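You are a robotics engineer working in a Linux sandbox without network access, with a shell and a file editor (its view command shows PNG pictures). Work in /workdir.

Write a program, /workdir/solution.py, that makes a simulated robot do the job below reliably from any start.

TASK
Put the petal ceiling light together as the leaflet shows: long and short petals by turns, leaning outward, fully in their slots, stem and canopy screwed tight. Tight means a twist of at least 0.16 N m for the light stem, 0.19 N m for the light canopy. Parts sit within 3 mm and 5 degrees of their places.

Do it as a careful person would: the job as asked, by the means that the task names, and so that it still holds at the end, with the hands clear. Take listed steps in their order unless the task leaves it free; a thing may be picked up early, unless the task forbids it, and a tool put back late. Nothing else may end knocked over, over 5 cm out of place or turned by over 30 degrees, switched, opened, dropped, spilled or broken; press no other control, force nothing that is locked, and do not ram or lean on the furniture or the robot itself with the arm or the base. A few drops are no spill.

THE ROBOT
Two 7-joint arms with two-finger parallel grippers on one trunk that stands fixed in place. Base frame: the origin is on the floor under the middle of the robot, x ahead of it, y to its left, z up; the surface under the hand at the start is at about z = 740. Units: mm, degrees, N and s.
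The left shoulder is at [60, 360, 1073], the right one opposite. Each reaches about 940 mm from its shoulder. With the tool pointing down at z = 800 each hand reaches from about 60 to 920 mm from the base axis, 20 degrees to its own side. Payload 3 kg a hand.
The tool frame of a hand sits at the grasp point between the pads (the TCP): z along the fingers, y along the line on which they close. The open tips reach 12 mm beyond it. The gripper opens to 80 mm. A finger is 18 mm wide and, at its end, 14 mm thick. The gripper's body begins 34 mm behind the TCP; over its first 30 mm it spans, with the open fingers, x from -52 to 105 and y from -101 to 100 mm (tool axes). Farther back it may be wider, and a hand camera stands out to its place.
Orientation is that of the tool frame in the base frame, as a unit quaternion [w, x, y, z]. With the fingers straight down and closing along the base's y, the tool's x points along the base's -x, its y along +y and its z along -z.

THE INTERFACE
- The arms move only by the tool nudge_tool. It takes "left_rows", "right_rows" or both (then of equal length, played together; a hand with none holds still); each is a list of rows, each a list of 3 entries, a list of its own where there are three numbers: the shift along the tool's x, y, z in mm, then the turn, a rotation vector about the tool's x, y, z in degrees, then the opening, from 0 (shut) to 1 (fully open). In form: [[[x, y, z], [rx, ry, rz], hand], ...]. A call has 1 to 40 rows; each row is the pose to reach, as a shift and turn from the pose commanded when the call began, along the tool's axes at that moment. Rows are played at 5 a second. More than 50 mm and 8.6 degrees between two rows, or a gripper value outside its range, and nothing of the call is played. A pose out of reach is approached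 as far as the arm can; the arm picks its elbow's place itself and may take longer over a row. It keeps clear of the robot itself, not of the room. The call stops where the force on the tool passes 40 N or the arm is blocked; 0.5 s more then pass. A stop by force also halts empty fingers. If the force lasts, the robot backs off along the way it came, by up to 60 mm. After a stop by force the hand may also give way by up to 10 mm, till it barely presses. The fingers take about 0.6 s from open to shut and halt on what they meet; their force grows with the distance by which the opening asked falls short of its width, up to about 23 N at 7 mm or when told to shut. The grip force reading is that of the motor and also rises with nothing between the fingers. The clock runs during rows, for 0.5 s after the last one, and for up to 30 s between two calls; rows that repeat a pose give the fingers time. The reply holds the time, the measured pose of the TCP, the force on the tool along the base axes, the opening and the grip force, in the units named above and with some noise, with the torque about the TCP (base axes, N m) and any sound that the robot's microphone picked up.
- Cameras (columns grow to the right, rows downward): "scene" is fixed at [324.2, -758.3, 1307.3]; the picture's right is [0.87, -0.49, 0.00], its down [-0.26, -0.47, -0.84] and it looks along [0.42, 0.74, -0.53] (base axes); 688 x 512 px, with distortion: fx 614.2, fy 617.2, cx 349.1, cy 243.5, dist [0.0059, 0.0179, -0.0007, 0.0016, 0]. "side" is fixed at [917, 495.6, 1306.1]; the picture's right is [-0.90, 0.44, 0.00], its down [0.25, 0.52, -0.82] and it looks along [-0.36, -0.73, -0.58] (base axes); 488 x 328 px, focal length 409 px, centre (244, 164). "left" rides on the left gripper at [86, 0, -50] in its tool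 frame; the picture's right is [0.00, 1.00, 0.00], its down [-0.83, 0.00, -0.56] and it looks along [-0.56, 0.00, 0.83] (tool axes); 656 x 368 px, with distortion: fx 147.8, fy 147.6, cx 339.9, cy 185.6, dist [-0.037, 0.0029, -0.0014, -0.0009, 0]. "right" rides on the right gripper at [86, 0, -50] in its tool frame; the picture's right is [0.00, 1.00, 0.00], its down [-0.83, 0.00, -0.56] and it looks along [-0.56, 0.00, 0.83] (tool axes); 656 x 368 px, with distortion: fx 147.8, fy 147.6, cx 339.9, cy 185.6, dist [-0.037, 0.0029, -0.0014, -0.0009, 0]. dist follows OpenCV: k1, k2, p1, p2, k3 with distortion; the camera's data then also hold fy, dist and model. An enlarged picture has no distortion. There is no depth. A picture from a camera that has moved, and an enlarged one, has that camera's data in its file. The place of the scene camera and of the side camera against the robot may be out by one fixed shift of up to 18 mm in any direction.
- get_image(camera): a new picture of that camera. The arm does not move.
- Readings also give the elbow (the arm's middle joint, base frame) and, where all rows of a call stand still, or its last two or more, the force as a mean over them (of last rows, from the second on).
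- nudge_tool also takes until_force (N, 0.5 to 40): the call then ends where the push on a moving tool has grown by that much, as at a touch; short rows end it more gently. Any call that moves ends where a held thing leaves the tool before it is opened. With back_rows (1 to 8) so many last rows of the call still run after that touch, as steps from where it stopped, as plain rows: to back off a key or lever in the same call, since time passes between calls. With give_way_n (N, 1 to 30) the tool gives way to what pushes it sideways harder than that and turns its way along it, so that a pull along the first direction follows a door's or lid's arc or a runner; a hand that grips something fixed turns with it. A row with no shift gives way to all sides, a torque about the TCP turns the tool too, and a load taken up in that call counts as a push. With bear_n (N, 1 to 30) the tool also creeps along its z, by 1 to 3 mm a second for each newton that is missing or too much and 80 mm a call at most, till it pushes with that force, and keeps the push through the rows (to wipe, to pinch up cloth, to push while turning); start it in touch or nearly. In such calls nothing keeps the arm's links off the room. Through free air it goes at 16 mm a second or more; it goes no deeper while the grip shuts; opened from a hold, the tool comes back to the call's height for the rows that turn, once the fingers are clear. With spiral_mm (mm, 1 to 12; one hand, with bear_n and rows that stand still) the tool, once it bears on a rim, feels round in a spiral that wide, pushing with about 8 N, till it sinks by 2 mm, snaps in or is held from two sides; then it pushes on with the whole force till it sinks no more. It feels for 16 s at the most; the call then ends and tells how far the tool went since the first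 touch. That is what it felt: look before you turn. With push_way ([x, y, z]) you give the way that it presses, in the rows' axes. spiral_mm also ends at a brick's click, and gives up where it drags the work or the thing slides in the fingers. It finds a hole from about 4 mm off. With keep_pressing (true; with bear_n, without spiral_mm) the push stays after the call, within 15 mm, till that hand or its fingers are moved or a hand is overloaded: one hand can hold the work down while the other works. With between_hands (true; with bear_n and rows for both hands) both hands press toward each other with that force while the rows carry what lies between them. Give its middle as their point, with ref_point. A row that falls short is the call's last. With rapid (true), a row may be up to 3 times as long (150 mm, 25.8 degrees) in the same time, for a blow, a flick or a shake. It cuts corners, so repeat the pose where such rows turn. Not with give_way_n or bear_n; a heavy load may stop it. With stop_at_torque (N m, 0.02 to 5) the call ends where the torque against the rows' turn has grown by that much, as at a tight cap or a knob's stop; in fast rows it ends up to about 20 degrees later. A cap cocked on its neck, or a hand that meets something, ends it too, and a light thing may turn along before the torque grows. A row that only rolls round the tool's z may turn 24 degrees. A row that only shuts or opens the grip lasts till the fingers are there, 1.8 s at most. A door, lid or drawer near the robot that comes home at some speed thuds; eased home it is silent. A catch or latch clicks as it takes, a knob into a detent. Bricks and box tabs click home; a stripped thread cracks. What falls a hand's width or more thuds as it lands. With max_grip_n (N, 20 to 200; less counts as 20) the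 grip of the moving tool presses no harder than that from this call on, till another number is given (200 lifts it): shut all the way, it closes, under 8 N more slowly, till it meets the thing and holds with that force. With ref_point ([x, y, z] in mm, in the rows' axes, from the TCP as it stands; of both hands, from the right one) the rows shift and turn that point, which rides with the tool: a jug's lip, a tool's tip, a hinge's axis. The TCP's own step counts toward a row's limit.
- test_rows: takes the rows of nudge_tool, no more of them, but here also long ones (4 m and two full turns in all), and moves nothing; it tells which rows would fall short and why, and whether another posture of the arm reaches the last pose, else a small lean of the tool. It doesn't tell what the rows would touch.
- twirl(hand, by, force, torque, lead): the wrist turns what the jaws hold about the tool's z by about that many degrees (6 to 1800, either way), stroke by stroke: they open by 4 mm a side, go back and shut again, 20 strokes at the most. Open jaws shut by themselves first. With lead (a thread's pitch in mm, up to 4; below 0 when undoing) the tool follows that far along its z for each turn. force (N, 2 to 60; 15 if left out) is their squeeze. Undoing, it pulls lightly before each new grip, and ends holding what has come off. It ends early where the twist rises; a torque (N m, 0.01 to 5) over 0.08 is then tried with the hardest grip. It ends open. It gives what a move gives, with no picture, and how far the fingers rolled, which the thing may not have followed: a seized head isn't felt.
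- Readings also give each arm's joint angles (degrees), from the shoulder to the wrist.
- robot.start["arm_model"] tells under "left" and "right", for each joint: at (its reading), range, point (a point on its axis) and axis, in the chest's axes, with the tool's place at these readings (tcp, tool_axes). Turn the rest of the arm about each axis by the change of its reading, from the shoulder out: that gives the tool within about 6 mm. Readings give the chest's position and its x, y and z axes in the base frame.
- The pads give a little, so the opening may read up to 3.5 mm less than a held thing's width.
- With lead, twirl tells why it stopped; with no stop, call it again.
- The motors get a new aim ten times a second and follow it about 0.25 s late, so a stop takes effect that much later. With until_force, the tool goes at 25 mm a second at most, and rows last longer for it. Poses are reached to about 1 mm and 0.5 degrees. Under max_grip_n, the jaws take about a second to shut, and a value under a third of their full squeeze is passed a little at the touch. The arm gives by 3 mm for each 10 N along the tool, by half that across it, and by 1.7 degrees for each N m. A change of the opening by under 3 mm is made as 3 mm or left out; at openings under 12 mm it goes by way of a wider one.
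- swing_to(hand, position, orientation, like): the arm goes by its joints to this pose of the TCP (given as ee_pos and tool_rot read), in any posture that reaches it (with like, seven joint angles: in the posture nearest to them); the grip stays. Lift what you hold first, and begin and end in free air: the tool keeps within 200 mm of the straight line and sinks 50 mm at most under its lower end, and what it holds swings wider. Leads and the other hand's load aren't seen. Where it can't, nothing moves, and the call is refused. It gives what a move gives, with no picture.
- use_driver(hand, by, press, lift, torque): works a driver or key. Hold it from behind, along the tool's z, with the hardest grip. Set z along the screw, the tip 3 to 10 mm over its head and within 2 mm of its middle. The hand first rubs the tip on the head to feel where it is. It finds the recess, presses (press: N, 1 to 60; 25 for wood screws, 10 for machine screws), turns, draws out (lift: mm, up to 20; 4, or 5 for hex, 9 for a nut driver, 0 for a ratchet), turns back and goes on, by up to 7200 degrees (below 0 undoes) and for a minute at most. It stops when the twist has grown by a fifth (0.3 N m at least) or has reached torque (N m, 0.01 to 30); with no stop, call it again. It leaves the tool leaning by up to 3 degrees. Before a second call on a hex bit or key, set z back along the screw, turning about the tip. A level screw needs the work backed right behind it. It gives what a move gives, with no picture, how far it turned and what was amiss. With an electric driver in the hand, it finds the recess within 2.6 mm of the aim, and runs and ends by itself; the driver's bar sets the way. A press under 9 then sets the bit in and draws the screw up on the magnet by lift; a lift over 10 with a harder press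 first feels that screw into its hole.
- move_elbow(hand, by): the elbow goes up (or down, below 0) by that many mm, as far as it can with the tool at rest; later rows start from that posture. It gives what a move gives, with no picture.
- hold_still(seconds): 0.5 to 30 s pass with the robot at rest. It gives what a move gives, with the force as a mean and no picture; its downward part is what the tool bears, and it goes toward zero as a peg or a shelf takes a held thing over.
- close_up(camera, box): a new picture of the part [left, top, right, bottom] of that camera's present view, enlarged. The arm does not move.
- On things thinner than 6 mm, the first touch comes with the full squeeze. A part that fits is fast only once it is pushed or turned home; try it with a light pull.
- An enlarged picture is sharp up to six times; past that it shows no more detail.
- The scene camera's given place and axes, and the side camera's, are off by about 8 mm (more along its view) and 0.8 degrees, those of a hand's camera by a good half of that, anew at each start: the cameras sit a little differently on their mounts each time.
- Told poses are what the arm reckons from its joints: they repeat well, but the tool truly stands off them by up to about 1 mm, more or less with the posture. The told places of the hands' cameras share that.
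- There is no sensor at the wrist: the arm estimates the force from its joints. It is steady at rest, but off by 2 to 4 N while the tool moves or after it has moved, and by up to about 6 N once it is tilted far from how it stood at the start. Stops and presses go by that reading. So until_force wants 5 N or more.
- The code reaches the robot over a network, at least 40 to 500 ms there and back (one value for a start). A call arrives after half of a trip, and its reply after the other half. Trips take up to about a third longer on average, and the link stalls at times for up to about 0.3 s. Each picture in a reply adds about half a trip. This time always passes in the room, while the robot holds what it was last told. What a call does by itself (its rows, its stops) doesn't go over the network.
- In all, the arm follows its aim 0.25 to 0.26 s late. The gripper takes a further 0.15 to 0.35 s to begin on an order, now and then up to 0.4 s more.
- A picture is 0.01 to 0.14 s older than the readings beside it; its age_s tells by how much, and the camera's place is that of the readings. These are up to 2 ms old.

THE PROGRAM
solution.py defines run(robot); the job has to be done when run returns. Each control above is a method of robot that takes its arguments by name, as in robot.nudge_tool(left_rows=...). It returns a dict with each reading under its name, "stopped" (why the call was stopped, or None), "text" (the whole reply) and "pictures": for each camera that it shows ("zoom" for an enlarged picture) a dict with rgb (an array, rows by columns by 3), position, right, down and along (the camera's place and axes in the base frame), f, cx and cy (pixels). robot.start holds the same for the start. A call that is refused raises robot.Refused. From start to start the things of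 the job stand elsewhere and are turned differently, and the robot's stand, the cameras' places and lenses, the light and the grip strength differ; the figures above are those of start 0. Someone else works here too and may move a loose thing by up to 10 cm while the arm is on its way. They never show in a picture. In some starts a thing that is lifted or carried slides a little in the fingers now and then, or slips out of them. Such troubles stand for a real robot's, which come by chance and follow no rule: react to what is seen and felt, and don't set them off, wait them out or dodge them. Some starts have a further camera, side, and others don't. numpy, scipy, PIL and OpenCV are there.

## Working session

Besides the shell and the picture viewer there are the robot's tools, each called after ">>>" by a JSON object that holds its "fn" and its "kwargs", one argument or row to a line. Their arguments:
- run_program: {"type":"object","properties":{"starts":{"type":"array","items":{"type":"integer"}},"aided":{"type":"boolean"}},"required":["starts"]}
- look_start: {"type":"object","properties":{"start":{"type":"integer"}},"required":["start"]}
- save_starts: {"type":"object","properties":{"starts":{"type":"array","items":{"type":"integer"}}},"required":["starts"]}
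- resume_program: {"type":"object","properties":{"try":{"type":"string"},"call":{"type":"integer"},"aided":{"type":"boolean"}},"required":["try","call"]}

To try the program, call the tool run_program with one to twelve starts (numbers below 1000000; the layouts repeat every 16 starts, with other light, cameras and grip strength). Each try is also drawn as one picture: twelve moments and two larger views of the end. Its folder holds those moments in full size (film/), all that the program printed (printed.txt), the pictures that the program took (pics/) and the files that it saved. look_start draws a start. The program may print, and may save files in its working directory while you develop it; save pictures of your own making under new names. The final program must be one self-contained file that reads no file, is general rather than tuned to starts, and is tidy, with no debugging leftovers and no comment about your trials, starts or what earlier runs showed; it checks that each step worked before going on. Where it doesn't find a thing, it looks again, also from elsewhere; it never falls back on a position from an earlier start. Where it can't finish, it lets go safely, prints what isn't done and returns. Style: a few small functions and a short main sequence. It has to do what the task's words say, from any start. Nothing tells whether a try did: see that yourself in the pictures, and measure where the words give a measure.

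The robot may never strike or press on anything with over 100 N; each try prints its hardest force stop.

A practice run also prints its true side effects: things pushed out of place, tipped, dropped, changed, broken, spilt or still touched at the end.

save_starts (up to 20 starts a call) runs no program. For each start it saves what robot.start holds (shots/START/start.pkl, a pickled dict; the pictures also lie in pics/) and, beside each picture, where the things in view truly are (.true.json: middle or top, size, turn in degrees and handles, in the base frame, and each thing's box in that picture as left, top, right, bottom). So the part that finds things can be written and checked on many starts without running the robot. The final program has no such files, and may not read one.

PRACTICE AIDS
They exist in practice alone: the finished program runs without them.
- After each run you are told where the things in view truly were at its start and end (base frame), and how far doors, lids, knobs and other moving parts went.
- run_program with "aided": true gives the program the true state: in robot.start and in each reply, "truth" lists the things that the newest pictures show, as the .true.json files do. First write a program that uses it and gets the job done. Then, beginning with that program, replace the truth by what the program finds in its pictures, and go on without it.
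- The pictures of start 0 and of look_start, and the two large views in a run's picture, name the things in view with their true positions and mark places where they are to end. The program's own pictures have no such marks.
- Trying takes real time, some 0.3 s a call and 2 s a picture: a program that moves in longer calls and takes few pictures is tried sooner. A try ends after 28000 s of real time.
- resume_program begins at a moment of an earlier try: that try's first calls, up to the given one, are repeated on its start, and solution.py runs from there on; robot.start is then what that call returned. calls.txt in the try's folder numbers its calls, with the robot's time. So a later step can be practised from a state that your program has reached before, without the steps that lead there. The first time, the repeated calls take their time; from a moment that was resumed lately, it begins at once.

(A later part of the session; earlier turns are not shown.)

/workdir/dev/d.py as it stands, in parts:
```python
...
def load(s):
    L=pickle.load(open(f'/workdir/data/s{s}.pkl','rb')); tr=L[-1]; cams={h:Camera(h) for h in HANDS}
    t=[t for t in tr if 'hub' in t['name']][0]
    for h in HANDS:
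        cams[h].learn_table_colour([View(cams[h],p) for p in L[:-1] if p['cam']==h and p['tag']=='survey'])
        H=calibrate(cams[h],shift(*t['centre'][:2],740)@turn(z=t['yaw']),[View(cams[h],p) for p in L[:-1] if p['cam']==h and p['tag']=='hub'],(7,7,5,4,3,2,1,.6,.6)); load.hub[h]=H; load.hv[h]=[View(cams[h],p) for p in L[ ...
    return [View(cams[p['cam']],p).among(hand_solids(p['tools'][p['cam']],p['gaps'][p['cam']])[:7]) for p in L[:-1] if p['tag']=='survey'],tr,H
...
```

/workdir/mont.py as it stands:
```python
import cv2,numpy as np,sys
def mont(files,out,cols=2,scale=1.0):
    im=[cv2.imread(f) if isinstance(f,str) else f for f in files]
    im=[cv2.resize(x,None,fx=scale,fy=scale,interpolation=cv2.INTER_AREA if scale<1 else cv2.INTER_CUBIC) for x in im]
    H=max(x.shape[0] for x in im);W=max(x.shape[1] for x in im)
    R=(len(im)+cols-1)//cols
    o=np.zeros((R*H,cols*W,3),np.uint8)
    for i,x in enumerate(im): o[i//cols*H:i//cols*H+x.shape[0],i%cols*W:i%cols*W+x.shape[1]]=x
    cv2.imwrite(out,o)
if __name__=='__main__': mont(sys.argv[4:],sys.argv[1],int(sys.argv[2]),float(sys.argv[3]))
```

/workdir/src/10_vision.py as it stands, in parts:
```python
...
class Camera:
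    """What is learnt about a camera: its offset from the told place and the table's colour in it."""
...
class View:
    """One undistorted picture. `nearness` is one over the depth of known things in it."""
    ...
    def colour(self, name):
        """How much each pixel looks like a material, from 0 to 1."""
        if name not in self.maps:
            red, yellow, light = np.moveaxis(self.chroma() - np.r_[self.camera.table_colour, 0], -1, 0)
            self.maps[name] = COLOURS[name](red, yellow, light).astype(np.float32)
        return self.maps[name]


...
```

```bash
cd /workdir && cat src/45_handling.py src/50_main.py
```

```text
# ---------------------------------------------------------------- handling the parts

def pick(cell, arm, thing, views):
    """Take a thing that the views have just shown, and lift it clear."""
    _, grasp = best_grasp(cell, arm, thing)
    if grasp is None:
        raise Trouble(f"no grasp is free on the {thing.shape.name}")
    arm.set_opening(grasp.opening)
    arm.travel(thing.pose @ grasp.tool @ shift(z=-APPROACH))
    last = [arm.picture_of(thing)]
    locate(cell, thing, views + last)
    if cell.refit(thing, last, leeway=FIXED)[1] < 0.3:
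        raise Lost(f"the {thing.shape.name} has been moved")
    goal = thing.pose @ grasp.tool
    goal = shift(z=max(0, 0.8 - hand_height(goal, grasp.opening))) @ goal
    thing.tried.append(goal)
    arm.move(goal @ shift(z=-18), within=0.5)
    if arm.touch(goal, step=2) > 3:
        arm.move(goal @ shift(z=-APPROACH))
        raise Lost(f"something is in the way of the {thing.shape.name}")
    close_on(arm, thing)
    standing = thing.pose[2, 2] > 0.9
    arm.move(shift(z=24 if standing else 6) @ arm.tool, step=3)
    arm.move(arm.way_out(cell.obstacles(arm, but=thing), arm.tool), step=8)
    look_at_held(cell, arm)
    return grasp


def close_on(arm, thing):
    arm.set_opening(0)
    arm.held = thing
    arm.hold(thing.pose)


def let_go(arm, distance=50):
    arm.held = None
    arm.set_opening(max(arm.gap + 12, 22))
    arm.back_off(distance)


def meeting_pose(cell, giver, grasp):
    """Where to hold a part so that the other hand can take it with a grasp; None if there is no such pose."""
    taker, hold, turns = giver.other, inverse(giver.grip), Rotation.random(5000, random_state=0)
    poses = many_poses(np.zeros((5000, 3)), turns) @ shift(*-(hold[:3, 3] + grasp.tool[:3, 3]) / 2)
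    giving, taking = (poses @ hold)[:, :3, 2], (poses @ grasp.tool)[:, :3, 2]
    slant = 3 * np.maximum(giving[:, 2], taking[:, 2]) + giver.side * (giving - taking)[:, 1]
    places = np.array(list(itertools.product((480, 560), range(-200, 201, 100), (900, 960, 1020))))
    order = np.argsort(slant)[:40]
    poses = np.concatenate([shift(*place) @ poses[order] for place in places])
    over_hub = ramp(length(places[:, :2] - cell.hub.pose[:2, 3]), 220, 80)
    costs = np.add.outer(over_hub + (places[:, 2] - 900) / 150, slant[order]).ravel()
    stages = [(giver, hold), (giver, hold @ shift(z=-50)), (taker, grasp.tool), (taker, grasp.tool @ shift(z=-100))]
    strains, postures = zip(*(arm.strain(poses @ tool) for arm, tool in stages))
    costs += np.maximum(*strains[:2]) + np.maximum(*strains[2:])
    obstacles = Obstacles(np.vstack([skin_of(cell.solids(but=giver.held)), cell.clutter]))
    for k in np.argsort(costs)[:min(200, np.isfinite(costs).sum())]:
        rooms = [obstacles.room_for(arm.kinematics, joints[k:k + 1], poses[k:k + 1] @ tool, 60)[0]
                 for (arm, tool), joints in zip(stages, postures)]
        balls = [arm_balls(stages[n][0].kinematics, postures[n][k:k + 1])[0] for n in (0, 2)]
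        if min(*rooms, obstacles.room_at(moved(poses[k], giver.held.shape.probe))) > 20 and \
                length(balls[0][:, None] - balls[1]).min() > 2 * ARM_RADIUS + 30:
            return poses[k]
    return None


def plan_hand_over(cell, giver):
    """A grasp for the other hand, final or else one that leads on to a final one, and where to meet."""
    thing, hold = giver.held, inverse(giver.grip)
    direct, onward = (sorted(final_grasps(cell, arm, thing), key=lambda grasp: grasp.cost) for arm in (giver.other, giver))
    grasps = direct + [grasp for grasp in grasps_of(thing.shape)[:900] if not grasp.final]
    if thing.shape not in PETALS:
        grasps = [grasp._replace(tool=spin @ grasp.tool) for grasp in grasps for spin in spins(45)]
    useful = (grasp for grasp in beside(thing.shape, hold, giver.gap, grasps)
              if grasp.final or not onward or any(beside(thing.shape, grasp.tool, grasp.width, onward)))
    for grasp in itertools.islice(useful, 12):
        where = meeting_pose(cell, giver, grasp)
        if where is not None:
            return grasp, where
    raise Trouble(f"the {thing.shape.name} cannot be passed to the other hand")


def hand_over(cell, giver):
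    """Pass the part to the other hand; gives that hand and its grasp."""
    thing, taker, views = giver.held, giver.other, []
    grasp, where = plan_hand_over(cell, giver)
    giver.travel(where @ inverse(giver.grip))
    look_at_held(cell, giver)
    taker.set_opening(grasp.opening)
    for aside, back in ((35, 115), (-35, 115), (0, 45), (0, 22)):
        (taker.move if back < 30 else taker.travel)(thing.pose @ grasp.tool @ shift(0, aside, -back))
        views.append(taker.picture_of(thing, back / 3))
        if len(views) > 1 and not look_at_held(cell, giver, views[-3:]):
            raise Trouble(f"the {thing.shape.name} is not seen in the {giver.name} hand")
    goal = thing.pose @ grasp.tool
    taker.move(goal @ shift(z=-18), within=0.5)
    taker.touch(goal, force=8, step=3)
    taker.set_opening(0)
    if taker.gap < max(0.6, grasp.width - 5):
        let_go(taker, 100)
        raise Trouble(f"the {taker.name} hand missed the {thing.shape.name}")
    close_on(taker, thing)
    let_go(giver)
    giver.park()
    look_at_held(cell, taker)
    return taker, grasp


def stances(arm):
    """Ways to rest the held thing on the table: upright if it is round, else as low as the hand allows."""
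    shape = arm.held.shape
    turns = np.concatenate([[np.eye(4), pose(axes=arm.held.pose[:3, :3])],
                            many_poses(np.zeros((4000, 3)), Rotation.random(4000, random_state=0))])
    middles, lowest = moved(turns, shape.middle[None])[:, 0], moved(turns, shape.vertices)[..., 2].min(1)
    turns[:, :3, 3] = -np.c_[middles[:, :2], lowest]
    heights = middles[:, 2] - lowest
    heights[0] *= shape in PETALS
    tools = shift(z=TABLE) @ turns @ inverse(arm.grip)
    return [turns[k] for k in np.argsort(heights) if tools[k, 2, 2] < -0.5 and hand_height(tools[k], arm.gap + 12) > 0.5]


def set_down(cell, arm):
    """Put what is held on a free spot of the table, away from the hub."""
    thing, obstacles = arm.held, cell.obstacles(arm, but=arm.held)
    spots = np.array(list(itertools.product(range(400, 741, 20), range(-500, 401, 20), [TABLE])))
    free = Obstacles(obstacles.points[obstacles.points[:, 2] < 1000] * (1, 1, 0)).tree.query(spots * (1, 1, 0))[0]
    costs = 4 * ramp(free, 130, 30) + length(spots - (540, 150 * arm.side, TABLE)) / 200
    costs += 4 * ramp(length(spots - cell.hub.pose[:3, 3]), 290, 200)
    for stance in stances(arm)[:4]:
        tools = np.array([shift(*spot) @ spin @ stance @ inverse(arm.grip)
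                          for spot in spots[np.argsort(costs)[:30]] for spin in spins(30)])
        strain, joints = arm.strain(tools)
        room = arm.room(obstacles, shift(z=10) @ tools, joints)
        strain += np.where(room > 9, np.repeat(np.sort(costs)[:30], 12), np.inf) + length(joints - arm.joints) / 300
        if np.isfinite(strain.min()):
            goal = tools[strain.argmin()]
            arm.travel(shift(z=50) @ goal)
            arm.move(shift(z=10) @ goal, within=0.5)
            arm.touch(shift(z=-6) @ goal, force=5, step=1)
            return let_go(arm, APPROACH)
    raise Trouble(f"there is no place for the {thing.shape.name}")


def plan_drag(cell, arm, thing):
    """Where to press on a lying petal and which way to slide it, with the room that it gains by that."""
    obstacles, skin = cell.obstacles(arm, but=thing), moved(thing.pose, thing.shape.probe)
    ways = np.array([moved(spin, (span, 0, 0)) for spin in spins(15) for span in (25, 45, 70, 100)])
    parts = np.linspace(0, 1, 9)[:, None]
    free = obstacles.tree.query(skin + (ways[:, None] * parts)[:, :, None], distance_upper_bound=60)[0].min(2, initial=60)
    gains = np.where((free >= np.minimum(free[:, :1] - 1, 6)).all(1), free[:, -1] - free[:, 0] - length(ways) / 12, 0)
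    spine = moved(thing.pose, thing.shape.spine * (1, 0, 0) + thing.shape.spine[:, 1:2] * UP)
    options = list(itertools.product((0, -15, 15, -30, -45, -58), (0, 2, 3, 4, 5, 6), range(0, 360, 15)))
    tools = np.array([shift(*spine[k] + 2 * UP) @ downward(yaw, pitch) @ shift(-9 * np.sign(pitch), 0, -12)
                      for pitch, k, yaw in options])
    costs = arm.strain(tools)[0] + [abs(pitch) / 20 + abs(k - 4.5) / 2 for pitch, k, _ in options]
    for back in (0, APPROACH / 2, APPROACH):
        left = np.isfinite(costs).nonzero()[0]
        costs[left[arm.room(obstacles, tools[left] @ shift(z=-back), gap=0) < 2]] = np.inf
    for k in np.argsort(costs)[:min(40, np.isfinite(costs).sum())]:
        for n in np.argsort(-gains)[:min(12, (gains > 0).sum())]:
            if arm.room(obstacles, np.array([shift(*step) @ tools[k] for step in ways[n] * parts]), gap=0).min() > 1.5:
                return gains[n] / (1 + costs[k]), tools[k], ways[n]
    return 0, None, None


def drag(cell, arm, thing):
    """Slide a petal that cannot be gripped where it lies, with the shut fingers pressed on its back."""
    arm.set_opening(0)
    _, tool, way = plan_drag(cell, arm, thing)
    if tool is None:
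        raise Lost(f"the {thing.shape.name} cannot be got at")
    arm.travel(tool @ shift(z=-APPROACH))
    arm.move(tool @ shift(z=-15), within=0.5)
    arm.touch(shift(z=-20) @ tool, force=5, step=1)
    start = arm.tool
    arm.play(parts_of(np.r_[way @ start[:3, :3], 0, 0, 0], 3), bear_n=6, push_way=(-start[2, :3]).tolist())
    thing.pose = shift(*(arm.tool - start)[:2, 3]) @ thing.pose
    arm.back_off(APPROACH)
    arm.set_opening(30)


def off_seat(cell, thing, seat):
    """The shift of a part's lower end from a seat, and the angle by which it is out."""
    end = shift(z=thing.shape.vertices[:, 2].min())
    error = inverse(cell.hub.pose @ seat @ end) @ thing.pose @ end
    angles = twist(error)[3:] if thing.shape in PETALS else np.degrees(np.arccos(min(error[2, 2], 1)))
    return error[:3, 3], np.linalg.norm(angles)


def line_up(cell, arm, seat):
    """Bring the held part just over a seat, going by pictures of both from the same spot."""
    thing = arm.held
    for height in (8, 5, 5, 5):
        locate(cell, cell.hub, [arm.picture_of(cell.hub, 8)])
        if not look_at_held(cell, arm):
            raise Trouble(f"the {thing.shape.name} is not seen in the {arm.name} hand")
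        error, angle = off_seat(cell, thing, seat)
        if length(error[:2]) < 9 and angle < 2 and error[2] < ENTRY[thing.shape] + 12:
            break
        arm.move(cell.hub.pose @ seat @ shift(z=ENTRY[thing.shape] + height) @ inverse(arm.grip), step=8)


def insert(cell, arm):
    """Bring the held part into the easiest free seat, or onto its thread.

    A petal first touches down beside its slot: that tells how far its tab is from the camera.
    """
    thing, entry = arm.held, ENTRY[arm.held.shape]
    seat = free_seats(cell, thing.shape)[seat_costs(cell, arm, thing, [inverse(arm.grip)]).argmin()]

    def tool_at(height, aside=(0, 0)):
        return cell.hub.pose @ seat @ shift(*aside, height) @ inverse(arm.grip)

    arm.travel(tool_at(entry + HOVER))
    for aside in [(-7, 0)] * (thing.shape in PETALS) + [(0, 0), (0, 0), (0.7, 0), (-0.7, 0), (0, 1), (0, -1)]:
        line_up(cell, arm, seat)
        arm.move(tool_at(entry + 4, aside), within=0.25)
        arm.touch(tool_at(-6, aside))
        height = off_seat(cell, thing, seat)[0][2]
        if length(aside) < 2 and height < (entry + 3 if thing.shape in SCREWED else 3):
            return
        if height > entry - 10:
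            sight = (cell.hub.pose @ seat)[:3, 3] - (arm.tool @ arm.mount)[:3, 3]
            arm.hold(shift(*sight / sight[2] * (entry - height)) @ thing.pose)
        arm.move(shift(z=5 + max(0, entry - height)) @ arm.tool, step=4)
    arm.move(shift(z=HOVER) @ arm.tool)
    raise Trouble(f"the {thing.shape.name} does not go in")


def run_down(cell, arm):
    """Turn a part down its thread till the twist rises."""
    arm.held = None
    for _ in range(5):
        if cell.call("twirl", hand=arm.name, by=900, force=10, torque=0.07, lead=PITCH)["stopped"]:
            break
    arm.opening = min(arm.gap + 4, 80)


def hub_follows(cell, arm, strokes, press=None):
    """Turn the gripped part on in short strokes; tells whether the hub came along."""
    locate(cell, cell.hub, [arm.picture_of(cell.hub)])
    before = cell.hub.pose
    for _ in range(strokes):
        arm.play(parts_of(np.array([0, 0, 0, 0, 0, 12.0]), 1), **({"bear_n": press} if press else {}))
        where, support = cell.refit(cell.hub, [arm.picture_of(cell.hub)], leeway=LEVEL)
        cell.put(cell.hub, where)
        if abs(twist(inverse(before) @ where)[5]) > 2.5:
            return True
    return False


def grip_on_axis(cell, arm, thing):
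    """Take hold of a part that stands on its thread, with the wrist wound back."""
    grasp = next(grasp for grasp in grasps_of(thing.shape) if grasp.final)
    middle = shift(*cell.hub.pose[:2, 3], moved(thing.pose, grasp.tool[:3, 3])[2])
    tools = np.array([middle @ downward(yaw) for yaw in range(0, 360, 10)])
    goal = tools[np.argmin(arm.strain(tools)[0] + arm.strain(tools @ turn(z=150))[0] + arm.strain(tools @ turn(z=75))[0])]
    arm.set_opening(grasp.opening)
    arm.travel(goal @ shift(z=-APPROACH))
    arm.move(goal, within=0.3)
    arm.set_opening(0)


def tighten(cell, arm, thing):
    """Turn the part on while pressing the hub down.

    Pressed like this the hub only turns along, or the fingers only slip, at well over the twist asked for.
    """
    grip_on_axis(cell, arm, thing)
    if thing.shape is STEM:
        tight = hub_follows(cell, arm, 7)
        hub_follows(cell, arm, 5, PRESS)
    else:
        tight = hub_follows(cell, arm, 12, PRESS)
    let_go(arm, APPROACH)
    return tight


# ---------------------------------------------------------------- the job

def choose(cell, shape):
    """What to do next for a shape: the step, the arm and the part.

    Parts near the hub go first, as the petals on it will hang over them.
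    """
    loose = [thing for thing in cell.of(shape) if thing.seat is None]
    if not loose:
        raise Lost(f"no loose {shape.name} is to be seen")
    for thing in loose:
        if seat_under(cell, thing, 12) is not None:
            above = shift(z=150) @ cell.hub.pose @ downward()
            return mount, min(cell.arms, key=lambda arm: arm.strain(above)[0][0]), thing
    step = mount
    if shape in PETALS and not any(final_grasps(cell, arm, thing) for arm in cell.arms for thing in loose):
        step, loose = move_aside, [thing for thing in cell.of(STEM) if thing.seat is None] or loose
    options = list(itertools.product(cell.arms, loose))
    costs = [best_grasp(cell, arm, thing)[0] + min(length(thing.pose[:2, 3] - cell.hub.pose[:2, 3]), 220) / 12
             for arm, thing in options]
    if np.isinf(min(costs)) and loose[0].shape in PETALS:
        step, costs = drag_clear, [-plan_drag(cell, arm, thing)[0] for arm, thing in options]
    return step, *options[np.argmin(costs)]


def seat_under(cell, thing, up_to):
    """The free seat that a part is in, give or take a height; None if there is none."""
    for seat in free_seats(cell, thing.shape):
        error, angle = off_seat(cell, thing, seat)
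        if length(error[:2]) < 2.5 and -3 < error[2] < up_to and angle < 5:
            return seat
    return None


def examine(cell, arm, thing):
    """Look at a part closely, and at the hub too if it is near; gives the views."""
    views = views_of(cell, arm, thing)
    locate(cell, thing, views)
    if length(thing.pose[:2, 3] - cell.hub.pose[:2, 3]) < 60:
        locate(cell, cell.hub, [arm.picture_of(cell.hub)] + views)
    return views


def bring(cell, arm, thing, views):
    """Take a part and bring it to its seat, passing it on where needed; gives the arm that holds it there."""
    grasp = pick(cell, arm, thing, views)
    for _ in range(4):
        if grasp.final and np.isfinite(seat_costs(cell, arm, thing, [inverse(arm.grip)]).min()):
            insert(cell, arm)
            return arm
        if thing.shape not in PETALS and inverse(arm.grip)[2, 2] < -0.4:
            break
        arm, grasp = hand_over(cell, arm)
    set_down(cell, arm)
    return None


def mount(cell, arm, thing):
    """Get a part into its seat, or at least a step nearer to that."""
    screwed, views = thing.shape in SCREWED, examine(cell, arm, thing)
    if seat_under(cell, thing, 12 if screwed else 1.5) is None:
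        arm = bring(cell, arm, thing, views)
        if arm is None:
            return
        if screwed:
            run_down(cell, arm)
        let_go(arm)
        examine(cell, arm, thing)
    elif screwed:
        grip_on_axis(cell, arm, thing)
        run_down(cell, arm)
        let_go(arm)
        examine(cell, arm, thing)
    seat = seat_under(cell, thing, 1.5)
    if seat is not None and (not screwed or tighten(cell, arm, thing)):
        thing.seat = seat


def move_aside(cell, arm, thing):
    pick(cell, arm, thing, examine(cell, arm, thing))
    set_down(cell, arm)
    examine(cell, arm, thing)


def drag_clear(cell, arm, thing):
    examine(cell, arm, thing)
    if best_grasp(cell, arm, thing)[1] is None:
        drag(cell, arm, thing)
        examine(cell, arm, thing)


def install(cell, shape):
    step, arm, thing = choose(cell, shape)
    arm.other.park()
    step(cell, arm, thing)


def empty_hands(cell):
    """Put down what the hands still hold."""
    for arm in sorted(cell.arms, key=lambda arm: arm.held is not None):
        if arm.held and arm.gap > 0.5:
            arm.other.park()
            set_down(cell, arm)
        elif arm.opening == 0:
            let_go(arm, 30)


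def missing(cell):
    return [shape for shape, count in PARTS.items() if len(cell.mounted(shape)) < count]


def run(robot):
    cell, troubles, look_again = Cell(robot), [], True
    for _ in range(45):
        try:
            empty_hands(cell)
            if look_again:
                take_stock(cell)
                look_again = False
            if not missing(cell) or len(troubles) > 12:
                break
            install(cell, missing(cell)[0])
        except Trouble as trouble:
            troubles.append(trouble)
            look_again = look_again or isinstance(trouble, Lost)
    for arm in cell.arms:
        with contextlib.suppress(Trouble):
            arm.park()
    if missing(cell):
        print("Not done:", ", ".join(shape.name for shape in missing(cell)), "-", *troubles[-1:])
```

```bash
cd /workdir && cat dev/wrap.py dev/d.py dev/ed.py dev/t8.py dev/t12.py lg.sh mk.sh; ls dev; ls runs | tail -20; df -h . | tail -1; free -m
```

```text
# ======== DEV WRAPPER
import time as _t, pickle as _p, traceback as _tb, os as _os
np.set_printoptions(precision=1,suppress=True,linewidth=200)
_log=open('log.txt','w',buffering=1); _S={'n':0,'cell':None,'pic':0,'truth':{}, 'tr':[]}
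_os.makedirs('o',exist_ok=True); _os.makedirs('st',exist_ok=True)
def L(*a): print(f'[{_S["n"]} {_S["cell"].readings["time"]:.0f}s]',*a,file=_log)
def _wrap(owner,name,after=None,before=None):
    f=getattr(owner,name) if owner else globals()[name]
    def g(*a,**k):
        st=before(*a,**k) if before else None
        r=f(*a,**k)
        if after: after(r,st,*a,**k)
        return r
    if owner: setattr(owner,name,g)
    else: globals()[name]=g
def _nm(t): return f'{t.shape.name}{moved(t.pose,t.shape.middle).round().astype(int)}'
def _terr(t):
    T=_S['cell'].readings.get('truth')
    if not T: return ''
    c=moved(t.pose,t.shape.middle); w=t.shape.name.split()[0]; T=[np.array(x['centre'])-c for x in T if w in x['name']]
    return f' truth{min(T,key=length)}' if T else ' truth?'
def _call(r,st,cell,control,**k):
    _S['n']+=1
    if r.get('stopped') and control!='close_up' and 'as much as was asked' not in r['stopped']: L('  stop',control,[x for x in k if x.endswith('rows')],r['stopped'][:110])
    ex=[l for l in r['text'].split('\n') if l.startswith(('sound','fingers rolled','strokes')) or 'heard' in l or 'microphone' in l]
    if ex: L('  note',control,*ex)
_wrap(Cell,'call',_call)
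def _pre(cell,robot):
    _S['cell']=cell; _S['res']=None
    if robot.start.get('time',1)>0:
        f=open('/workdir/dev/resume.txt').read().strip(); _S['res']=_p.load(open(f,'rb')); robot.start=_p.load(open(_os.path.dirname(f)+'/start.pkl','rb'))
    _p.dump(dict(robot.start),open('st/start.pkl','wb'))
def _ci(r,st,cell,robot):
    d=_S['res']
    if d:
        N={s.name:s for s,*_ in SOUGHT}; _S['n']=d['n']; _S['skip']=1; cell.call('hold_still',seconds=.5)
        for n,P,seat in d['things']: t=Thing(N[n],P); t.seat=seat; cell.things.append(t)
        cell.clutter=d['clutter']; cell.surveys=1
        for a,(o,c) in zip(cell.arms,d['cams']): a.camera.offset,a.camera.table_colour,a.camera.learnt=o,c,True; a.opening=min(80,a.gap)
_wrap(Cell,'__init__',_ci,_pre)
def _dump(cell,*a):
    _p.dump(dict(n=_S['n'],things=[(t.shape.name,t.pose,t.seat) for t in cell.things],clutter=cell.clutter.astype(np.float32),cams=[(a.camera.offset,a.camera.table_colour) for a in cell.arms]),open(f'st/{_S["n"]}.pkl','wb'))
_ts=take_stock
def take_stock(cell):
    if _S.pop('skip',0): return
    t=_t.process_time(); _ts(cell); L('stock',f'cpu{_t.process_time()-t:.0f}',*[f'{s.name}:{len(cell.of(s))}' for s,*_ in SOUGHT],'clutter',len(cell.clutter)); L('   ',*[_nm(t) for t in cell.things if t.shape in PARTS and t.seat is None])
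def _tinit(self,*a):
    Exception.__init__(self,*a); L('TROUBLE',type(self).__name__,*a,'@',' '.join(f.name for f in _tb.extract_stack()[-9:-1] if f.name not in('g','run','_run','<module>'))); _S['tr'].append(f'{_S["n"]}:{a[0][:60]}')
    if len(_S['tr'])>5: raise KeyError('too many')
Trouble.__init__=_tinit
def _overlay(r,st,cell,thing,views,*a,**k):
    where,sup=r; _S['sup']=sup
    if len(views)>3 or not views: return
    ims=[]
    for v in views:
        im=v.rgb[...,::-1].copy(); v=v.among(cell.solids(but=thing))
        for u in v.project(outline(v,thing.shape,where)[0]): cv2.circle(im,tuple((u*16).astype(int)),10,(255,255,0),-1,cv2.LINE_AA,4)
        ims.append(cv2.resize(im,(int(im.shape[1]*400/im.shape[0]),400)))
    im=np.hstack(ims); cv2.putText(im,f'{_S["n"]} {sup:.2f}',(4,18),0,.6,(0,255,255),2); cv2.imwrite(f'o/{_S["n"]:04d}_{thing.shape.name[:2]}.jpg',im)
_wrap(Cell,'refit',_overlay)
def _d(t,P): return twist(inverse(P@shift(*t.shape.middle))@t.pose@shift(*t.shape.middle))
_wrap(None,'locate',lambda r,P,c,t,v:L('  locate',_nm(t),_d(t,P),f's{_S["sup"]:.2f}'+_terr(t)),lambda c,t,v:t.pose)
_wrap(None,'look_at_held',lambda r,P,c,a,v=None:L('  held',a.name,len(v or []),r,_d(a.held,P),f's{_S["sup"]:.2f} gap{a.gap}'+_terr(a.held)),lambda c,a,v=None:a.held.pose)
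_wrap(None,'learn_camera',lambda r,s,c,a,v:L('camera',a.name,twist(a.camera.offset).round(2).tolist(),twist(c.hub.pose),_terr(c.hub)))
_wrap(None,'install',lambda r,s,c,sh:L('done',[(s.name[:2],len(c.mounted(s))) for s in PARTS],f'cpu{_t.process_time():.0f}'),lambda c,sh:(_dump(c),L('INSTALL',sh.name)))
_wrap(None,'choose',lambda r,s,c,sh:L(' chose',r[0].__name__,_nm(r[2]),r[1].name))
def _g(g,P): T=P@g.tool; return f"{'F' if g.final else ''}w{g.width:.0f}/{g.opening:.0f}@{g.tool[2,3]:.0f} tilt{np.degrees(np.arccos(-T[2,2])):.0f} c{g.cost:.1f}"
_wrap(None,'best_grasp',lambda r,s,c,a,t:r[1] and _tb.extract_stack()[-3].name=='pick' and L(' grasp',_g(r[1],t.pose),f'{r[0]:.1f}'))
_wrap(None,'plan_hand_over',lambda r,s,c,a:L(' meet',_g(r[0],r[1]),r[1][:3,3],'giver',(r[1]@inverse(a.grip))[:3,2],'taker',(r[1]@r[0].tool)[:3,2]))
_wrap(None,'close_on',lambda r,s,a,t:L('  closed',a.name,a.gap,a.cell.readings[a.name+'_contact_force']))
_wrap(Arm,'touch',lambda r,s,a,goal,**k:L('  touch left',twist(inverse(goal)@a.tool)[:3],a.cell.readings[a.name+'_contact_force']))
_wrap(None,'line_up',lambda r,s,c,a,seat:(_S.update(seat=seat),L('  lined',*off_seat(c,a.held,seat))))
_wrap(None,'insert',lambda r,s,c,a:L(' inserted',*off_seat(c,a.held,_S['seat']),twist(_S['seat'])[5].round()))
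_wrap(None,'set_down',None,lambda c,a:L(' set_down',_nm(a.held)))
_wrap(None,'hub_follows',lambda r,s,c,a,*k:L('  hub_follows',k,r,twist(inverse(s)@c.hub.pose),a.tool[:3,3],a.cell.readings[a.name+'_torque']),lambda c,a,*k:c.hub.pose)
_wrap(None,'seat_under',lambda r,s,c,t,u:r is not None and L('  seat',u,*off_seat(c,t,r)))
_wrap(None,'plan_drag',lambda r,s,c,a,t:L(' plan_drag',a.name,_nm(t),round(r[0]),r[2],r[1] is not None and r[1][:3,2:].T))
if _os.path.exists('/workdir/dev/extra.py'): exec(open('/workdir/dev/extra.py').read())
_run=run
def run(robot):
    try: _run(robot)
    except Exception: L(_tb.format_exc()); print(_tb.format_exc()[-(300 if len(_S['tr'])<6 else 12):])
    c=_S['cell']; print(f'calls {_S["n"]} t{c.readings["time"]:.0f} cpu{_t.process_time():.0f} mem{__import__("resource").getrusage(0).ru_maxrss//1000}',[len(c.mounted(s)) for s in PARTS],_S['tr'][:8])
import sys,glob,pickle,time; sys.path.insert(0,'/workdir')
for _f in sorted(glob.glob('/workdir/src/*.py')): exec(compile(open(_f).read(),_f,'exec'))
from mont import mont
np.set_printoptions(precision=2,suppress=True,linewidth=160)
def show(view,things,sc=1,crop=None):
    im=cv2.resize(view.rgb[...,::-1],None,fx=sc,fy=sc,interpolation=cv2.INTER_CUBIC)
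    for s,w in things:
        for u in view.project(outline(view,s,w)[0]): cv2.circle(im,tuple(((u+.5)*sc*16-8).astype(int)),8 if sc<2 else 12,(255,255,0),-1,cv2.LINE_AA,4)
    return im
def load(s):
    L=pickle.load(open(f'/workdir/data/s{s}.pkl','rb')); tr=L[-1]; cams={h:Camera(h) for h in HANDS}
    t=[t for t in tr if 'hub' in t['name']][0]
    for h in HANDS:
        cams[h].learn_table_colour([View(cams[h],p) for p in L[:-1] if p['cam']==h and p['tag']=='survey'])
        H=calibrate(cams[h],shift(*t['centre'][:2],740)@turn(z=t['yaw']),[View(cams[h],p) for p in L[:-1] if p['cam']==h and p['tag']=='hub'],(7,7,5,4,3,2,1,.6,.6)); load.hub[h]=H; load.hv[h]=[View(cams[h],p) for p in L[:-1] if p['cam']==h and p['tag']=='hub']
    return [View(cams[p['cam']],p).among(hand_solids(p['tools'][p['cam']],p['gaps'][p['cam']])[:7]) for p in L[:-1] if p['tag']=='survey'],tr,H
load.hub={}; load.hv={}
NAMES={s.name:s for s in(HUB,RACK,BOARD,LEAFLET,CANOPY,RING,STEM,SHORT,LONG)}
class Fake:
    class Refused(Exception): pass
    def __init__(s,lay): s.start=pickle.load(open(f'/workdir/shots/{lay}/start.pkl','rb'))
def setpose(arm,T):
    q=Rotation.from_matrix(T[:3,:3]).as_quat(); r=arm.cell.readings; r[arm.name+'_ee_pos']=T[:3,3]; r[arm.name+'_tool_rot']=[q[3],*q[:3]]; r[arm.name+'_joint angles']=arm.kinematics.solve(T)[0][0]
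def fake(lay):
    c=Cell(Fake(lay)); K,c.clutter=pickle.load(open(f'/workdir/data/k{lay+16}.pkl','rb')); c.things=[Thing(NAMES[n],P) for n,P in K]
    for a in c.arms: setpose(a,shift(310,570*a.side,1090)@downward())
    return c
def gdesc(g,P):
    T=P@g.tool; return f"{'F' if g.final else ''}w{g.width:.0f}/{g.opening:.0f}@{g.tool[2,3]:.0f} tilt{np.degrees(np.arccos(-T[2,2])):.0f} c{g.cost:.1f}"
def state(run,n):
    d=glob.glob(f'/workdir/runs/{run}*/st')[0]; f=Fake(0); f.start=pickle.load(open(d+'/start.pkl','rb')); c=Cell(f); S=pickle.load(open(f'{d}/{n}.pkl','rb'))
    for nm,P,seat in S['things']: t=Thing(NAMES[nm],P); t.seat=seat; c.things.append(t)
    c.clutter=S['clutter'].astype(float)
    for a in c.arms: setpose(a,shift(310,570*a.side,1090)@downward())
    return c
def near(c,*p): return min(c.things,key=lambda t:length(moved(t.pose,t.shape.middle)[:len(p)]-p))
import re
def sub(f,a,b,cnt=1):
    f='/workdir/'+f; s=open(f).read(); assert a in s,(f,a[:60]); open(f,'w').write(s.replace(a,b) if cnt==0 else s.replace(a,b,cnt))
def fn(f,name,new):
    """replace def name (top-level or method) by new text"""
    f='/workdir/'+f; s=open(f).read(); m=re.search(r'^( *)def '+name+r'\(',s,re.M); assert m,(f,name); ind=m.group(1)
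    e=re.search(r'\n\n+(?= {0,%d}[^ \n])'%len(ind),s[m.start():]); end=m.start()+e.start() if e else len(s.rstrip('\n'))
    if not new.strip(): 
        s=s[:m.start()]+s[end:].lstrip('\n')
    else: s=s[:m.start()]+new.strip('\n')+s[end:]
    open(f,'w').write(s)
exec(open('/workdir/dev/d.py').read())
t=time.time(); print([ (len(grasps_of(s)),sum(g.final for g in grasps_of(s))) for s in PARTS],time.time()-t)
for lay in map(int,sys.argv[1:]):
    c=fake(lay); t=time.time(); out=[]
    sc={s.name[0]+a.name[0]:''.join('x' if np.isinf(v) else str(min(9,int(v))) for v in seat_costs(c,a,c.of(s)[0],[g.tool for g in grasps_of(s) if g.final]).min(0)) for s in PETALS for a in c.arms}
    for shape in PARTS:
        while c.of(shape):
            R=[(*best_grasp(c,a,th),th,a) for th in c.of(shape) for a in c.arms]; cost,g,th,a=min(R,key=lambda r:r[0])
            m=moved(th.pose,shape.middle).round().astype(int)
            if g is None: out.append(f'!!!NONE {shape.name} {m}')
            elif cost>7.5 or (shape not in PETALS and not g.final): out.append(f'{shape.name[:2]}{m[:2]} {a.name[0]} {cost:.1f} {gdesc(g,th.pose)}')
            c.things.remove(th)
    print(lay,f'{time.time()-t:.0f}s',len(c.clutter),sc,'\n   ','; '.join(out),flush=True)
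from d import *
from map import hmap
import itertools
def known(lay): return [s for n,P in pickle.load(open(f'/workdir/data/k{lay+16}.pkl','rb'))[0] for s in Thing(NAMES[n],P).solids()]
for lay in (0,5,9):
    V,tr,H=load(lay+16); V=[v.without(known(lay)) for v in V]; vo=Votes(V,[1-v.colour('table') for v in V],200,cell=5)
    c=[t['centre'] for t in tr if 'lamp' in t['name']]
    if not c: continue
    i,j=np.rint((np.array(c[0][:2])-vo.low[:2])/5).astype(int); print(lay,c[0]); print((vo.share[i,j-4:j+5,:10].T[::-1]*100).astype(int), vo.count[i,j,:10])
    if lay==0:
        ims=[]
        for v in best_views(V,RING,shift(*c[0][:2],740),6):
            u=v.project(np.array(c[0],float)).astype(int); s=np.s_[max(0,u[1]-60):u[1]+60,max(0,u[0]-80):u[0]+80]
            ims.append(np.vstack([v.rgb[s][...,::-1],np.dstack([v.colour('table')[s]*255,v.colour('table')[s]*255,(v.nearness[s]>.5)*255]).astype(np.uint8)]))
        mont(ims,'/workdir/v/a.png',6,1.6)
#!/bin/sh
# lg.sh run from to [pattern to drop]
awk -F'[][ ]' -v a=$2 -v b=$3 '{n=$2+0; if(n>=a && n<=b) print}' runs/$1*/log.txt | grep -v "${4:-locate hub}" | sed -E 's/ [0-9]+s\]/]/; s/ petal//g; s/([0-9]\.[0-9])[0-9]{3,}/\1/g; s/  +/ /g; s/\[ /[/g; s/truth/T/' | cut -c1-${5:-135}
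#!/bin/sh
cd /workdir; cat src/*.py > solution.py; [ "$1" = final ] || cat dev/wrap.py >> solution.py; python3 -m py_compile solution.py && wc -l solution.py
c1.py
cal0.npy
d.py
e1.py
e2.py
e3.py
e4.py
e5.py
e6.py
e7.py
e8.py
e9.py
ed.py
fs.py
g1.py
g2.py
g3.py
geo.py
lib0.py
lib1.py
lib2.py
long.npy
map.py
pv.py
resume.txt
short.npy
t1.py
t10.py
t11.py
t12.py
t2.py
t3.py
t4.py
t5.py
t6.py
t7.py
t8.py
t9.py
wrap.py
005_start30
005_start31
006_start0
007_start0
008_start0
009_start0
010_start0
011_start0
012_start0
013_start10
013_start5
014_start2
015_start2
016_start2
017_start2
018_start32
018_start33
018_start34
018_start35
018_start38
/dev/vda        252G  3.6G   78G   5% /
               total        used        free      shared  buff/cache   available
Mem:            3984         355        3452          13         407        3628
Swap:              0           0           0
```

View /workdir/start0/pics/000_scene.png

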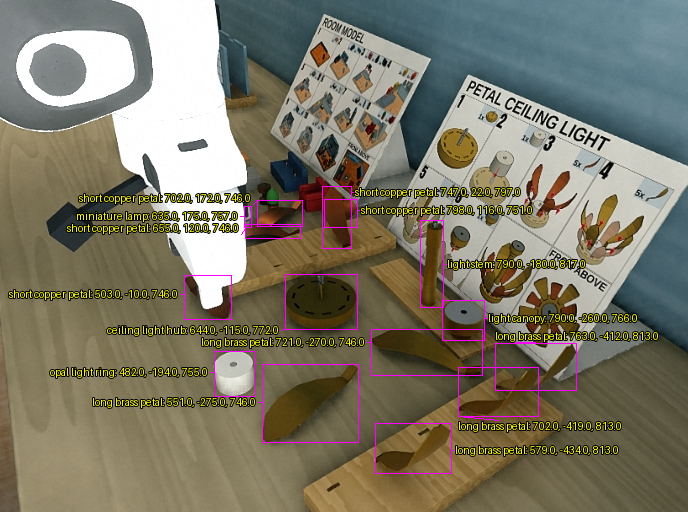

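```bash
cd /workdir && cat dev/map.py dev/t6.py; ls runs/018_start33; ./lg.sh 018_start33 0 800 | tail -70
```

```text
exec(open('/workdir/dev/d.py').read())
def hmap(c,extra=None):
    im=np.full((760,1300,3),255,np.uint8)
    def dots(P,col,r):
        P=P[np.argsort(P[:,2])]
        for x,y,z in P:
            k=1-min(1,(z-740)/150)*.8; u,v=int(700-y),int(1050-x); cv2.rectangle(im,(u-r,v-r),(u+r,v+r),[int(k*q) for q in col],-1)
    dots(c.clutter,(200,200,255),2)
    for t in c.things: dots(skin_of(t.solids()),(255,220,150) if t.shape not in PARTS else (60,255,60),1)
    return im
if __name__=='__main__': mont([cv2.resize(hmap(fake(int(l))),None,fx=.55,fy=.55,interpolation=cv2.INTER_AREA) for l in sys.argv[1:]],'v/map.png',2)
exec(open('/workdir/dev/d.py').read())
for s in map(int,sys.argv[1:]):
    V,tr,H=load(s); V0=V; known=[]; print('==',s-16)
    def go(shape,n,z,upright=None,key=None):
        global V
        t=time.time(); W=V if shape.colour not in('white','canopy') else [v.without([k for k in known if k[0] is LEAFLET]) for v in V]
        R=search(shape,W,n,z-740,upright); out=[]
        for P in R:
            c=moved(P,shape.middle); T=[np.array(x['centre']) for x in tr if key and all(k in x['name'] for k in key.split())]
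            e=min(length(c-x) for x in T) if T else -1
            out.append(f'{c.round().astype(int)} e{e:.0f}'+(' !!!' if e>5.5 and shape is not RACK else '')); known.append((shape,P))
        print(shape.name,f'{time.time()-t:.0f}s',len(R),'!!!'*(len(R)<n),*out); V=[(v.among if shape.colour=="wood" or shape is LEAFLET else v.without)([(shape,P) for P in R]) for v in V]
    yaws=[turn(z=a) for a in range(0,180,6)]
    go(HUB,1,780,[turn(z=a) for a in range(0,36,6)]); go(RACK,2,775,yaws,'block'); go(BOARD,1,760,yaws); go(LEAFLET,2,765,[shift(-15)])
    up=[shift(z=z) for z in(0,8,22)]
    go(RING,1,810,up,'ring'); go(STEM,1,900,up,'stem'); go(CANOPY,1,810,up,'canopy'); go(SHORT,5,865,None,'short'); go(LONG,5,895,None,'long')
    C=find_clutter([v.without(known) for v in V0])
    pickle.dump(([(sh.name,P) for sh,P in known],C),open(f'data/k{s}.pkl','wb'))
    V=V0; mont([show(V[i],known)[::-1,::-1] for i in(12,3,13,4)],f'v/k{s}.png',2)
calls.txt
film
film.png
log.txt
o
pics
printed.txt
solution.py
st
[585] held right 0 True [25.4 -1. -30.8 -0.3 32.7 -0. ] s0.52 gap12.5 T[-8.7 11.4 37.6]
[585] meet Fw2/22@107 tilt54 c0.1 [488.2 -256.7 889.2] giver [-0.5 0.6 -0.6] taker [-0.1 -0.8 -0.6]
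[589] held right 0 True [0.6 9.8 -0.8 -3.9 0.5 6.6] s0.62 gap12.5 T[28.5 -12.1 28.7]
[595] held right 2 True [-39.5 -4.1 11.6 1.7 -32.9 -9.2] s0.60 gap12.5 T[1.6 -0.5 0.2]
[597] held right 3 False [0. -0. -0. -0. -0. -0.] s0.51 gap12.5 T[1.8 -0.6 0.1]
[597] TROUBLE Trouble the long is not seen in the right hand @ install mount bring hand_over
[599] set_down long[498 -213 930]
[604] touch left [0.1 -0.2 -5.4] [0.6, -1.2, 0.6]
[607] INSTALL long
[607] chose mount long[420 -500 756] right
[611] locate long[420 -498 756] [1. -1.5 2.1 1.1 5.3 1.5] s0.93 T[0. -1.4 0.1]
[611] grasp w13/25@-10 tilt12 c4.0 4.3
[614] locate long[420 -497 756] [0.1 -0.1 0.1 0. -0.1 0. ] s0.86 T[-0. -1.5 0.1]
[618] touch left [-0.1 0.1 -0.3] [-0.1, 1.5, 1.2]
[619] closed right 12.2 [0.0, 1.5, 1.3]
[622] held right 0 True [-0.5 -0.3 0.3 -1.3 -0.1 -1.3] s1.00 gap12.2 T[-0.7 -1.8 -0.4]
[622] meet Fw2/22@107 tilt35 c0.1 [484.3 -251.8 875. ] giver [-0.2 0.7 -0.7] taker [-0. -0.6 -0.8]
[624] held right 0 True [-0.5 -0.1 0.4 0.6 0.2 0.8] s1.00 gap12.2 T[0.2 -0.7 0.6]
[630] held right 2 True [0.5 0.6 -1.9 0.7 -0. 0.8] s0.70 gap12.2 T[0.5 -0.1 0.5]
[632] held right 3 True [-0.2 0.1 0.1 -0. 0. -0. ] s0.69 gap12.2 T[0.5 -0.2 0.2]
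[634] held right 3 True [-0.1 0.1 -0.2 -0.1 -0. -0.2] s0.71 gap12.2 T[0.6 -0.1 0.2]
[637] touch left [-0.5 -0.6 -0.5] [-1.1, 0.0, 1.6]
[639] closed left 2.6 [-1.8, -0.3, 1.0]
[643] held left 0 True [0.3 -1.1 0.6 1.7 0.2 0.7] s0.78 gap2.6 T[-0.9 -0.5 0.8]
[647] held left 0 False [-0. 0. 0. 0. 0. -0.] s0.27 gap2.6 T[-0.4 1.1 -1.2]
[647] TROUBLE Trouble the long is not seen in the left hand @ install mount bring insert line_up
[647] set_down long[648 29 872]
[655] touch left [0.9 0. -0.8] [1.0, -1.8, 5.5]
[658] INSTALL long
[658] chose mount long[400 240 763] left
[663] locate long[395 250 757] [9.2 2.3 -7.2 -7.2 10. -55.1] s0.94 T[1.6 0.4 -1.3]
[663] grasp w13/25@-8 tilt18 c4.0 5.6
[667] locate long[395 249 757] [0.1 -0.1 -0.2 -0. 0.1 -0. ] s0.94 T[1.7 0.5 -1.1]
[671] touch left [0.3 -0.2 -0.4] [0.6, 0.0, -1.1]
[672] closed left 12.5 [0.7, -0.2, -0.8]
[676] held left 0 False [0. 0. 0. 0. 0. 0.] s0.31 gap12.5 T[0.9 -0.2 -1. ]
[676] meet Fw2/22@107 tilt28 c0.6 [594.1 233.6 866.2] giver [-0.1 -0.4 -0.9] taker [-0. 0.5 -0.9]
[680] held left 0 False [-0. 0. 0. -0. 0. -0.] s0.30 gap12.5 T[0.5 -0.7 -0. ]
[688] TROUBLE Trouble the right arm falls short @ install mount bring hand_over travel move
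[688] Traceback (most recent call last):
 File "solution.py", line 1788, in run
 try: _run(robot)
 ~~~~^^^^^^^
 File "solution.py", line 1697, in run
 install(cell, missing(cell)[0])
 ~~~~~~~^^^^^^^^^^^^^^^^^^^^^^^^
 File "solution.py", line 1718, in g
 r=f(*a,**k)
 File "solution.py", line 1670, in install
 step(cell, arm, thing)
 ~~~~^^^^^^^^^^^^^^^^^^
 File "solution.py", line 1637, in mount
 arm = bring(cell, arm, thing, views)
 File "solution.py", line 1628, in bring
 arm, grasp = hand_over(cell, arm)
 ~~~~~~~~~^^^^^^^^^^^
 File "solution.py", line 1388, in hand_over
 (taker.move if back < 30 else taker.travel)(thing.pose @ grasp.tool @ shift(0, aside, -back))
 ~~~~~~~~~~~~~~~~~~~~~~~~~~~~~~~~~~~~~~~~~~~^^^^^^^^^^^^^^^^^^^^^^^^^^^^^^^^^^^^^^^^^^^^^^^^^^
 File "solution.py", line 925, in travel
 return self.move(goal, within=3)
 ~~~~~~~~~^^^^^^^^^^^^^^^^
 File "solution.py", line 861, in move
 raise Trouble(f"the {self.name} arm falls short")
 ~~~~~~~^^^^^^^^^^^^^^^^^^^^^^^^^^^^^^^^^^^^
 File "solution.py", line 1756, in _tinit
 if len(_S['tr'])>5: raise KeyError('too many')
 ^^^^^^^^^^^^^^^^^^^^^^^^^^
KeyError: 'too many'
```

```bash
cd /workdir && ls runs/018_start33/o | tail -30 | tr '\n' ' '; ls runs/018_start33/pics | tail -8; python3 mont.py v/a.png 3 0.8 runs/018_start33/o/0647_lo.jpg runs/018_start33/o/0676_lo.jpg runs/018_start33/o/0585_lo.jpg runs/018_start33/o/0589_lo.jpg runs/018_start33/o/0643_lo.jpg runs/018_start33/o/0622_lo.jpg; cat runs/018_start33/pics/$(ls runs/018_start33/pics | grep json | tail -1) | head -c 700
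```

```text
0549_lo.jpg 0550_lo.jpg 0556_lo.jpg 0558_lo.jpg 0560_lo.jpg 0573_lo.jpg 0577_lo.jpg 0584_lo.jpg 0585_lo.jpg 0588_lo.jpg 0589_lo.jpg 0595_lo.jpg 0597_lo.jpg 0611_lo.jpg 0614_lo.jpg 0622_lo.jpg 0624_lo.jpg 0630_lo.jpg 0632_lo.jpg 0634_lo.jpg 0643_lo.jpg 0645_hu.jpg 0646_lo.jpg 0647_lo.jpg 0663_lo.jpg 0667_lo.jpg 0675_lo.jpg 0676_lo.jpg 0679_lo.jpg 0680_lo.jpg 736_zoom.json
736_zoom.png
739_zoom.json
739_zoom.png
740_zoom.json
740_zoom.png
744_zoom.json
744_zoom.png
{"position": [585.7, 23.0, 1052.1], "right": [-0.4827, -0.7817, -0.3948], "down": [-0.7044, 0.0787, 0.7054], "along": [-0.5204, 0.6187, -0.5887], "f": 432.3, "cx": 453.6, "cy": 339.0, "age_s": 0.108}
```

View /workdir/v/a.png

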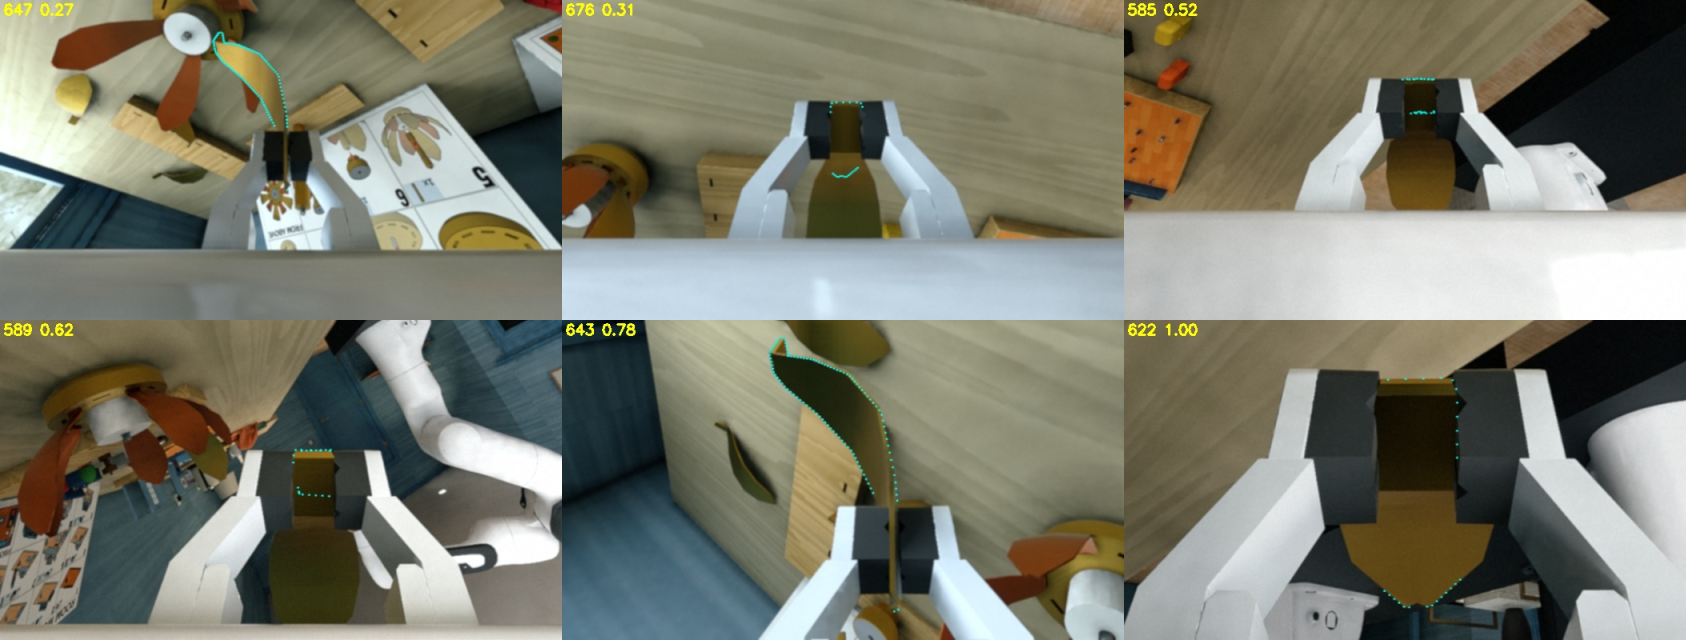

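```bash
cd /workdir && grep -n "" runs/018_start33/calls.txt | sed -n '640,648p' | cut -c1-150; ls runs/018_start33/pics | grep png | sed -n '1,3p'; cat > dev/t13.py <<'E'
from d import *
import json
def pic(run,n):
    f=glob.glob(f'/workdir/runs/{run}*/pics/{n:03d}_zoom.json')[0]; p=json.load(open(f)); p['rgb']=cv2.imread(f[:-4]+'png')[...,::-1].copy(); return p
S=pickle.load(open('/workdir/runs/018_start33/st/607.pkl','rb'))
cam=Camera('left'); cam.offset,cam.table_colour=S['cams'][1]
print(cam.table_colour)
ims=[]
for n in (646,647,643):
  try: v=View(cam,pic('018_start33',n))
  except Exception as e: print(n,e); continue
  ims+= [v.rgb[...,::-1], (np.dstack([v.colour('wood'),v.colour('brass'),v.colour('copper')])*255).astype(np.uint8)]
mont(ims,'/workdir/v/a.png',2,.6)
E
cd dev && python3 t13.py
```

```text
640:640 1480.2 s nudge_tool
641:641 1482.1 s nudge_tool
642:642 1487.1 s nudge_tool
643:643 1487.6 s close_up
644:644 1493.3 s nudge_tool
645:645 1493.7 s close_up
646:646 1494.5 s close_up
647:647 1495.7 s close_up
648:648 1504.0 s nudge_tool
000_left.png
000_right.png
000_scene.png
[0.  0.2]
647 list index out of range
643 list index out of range
```

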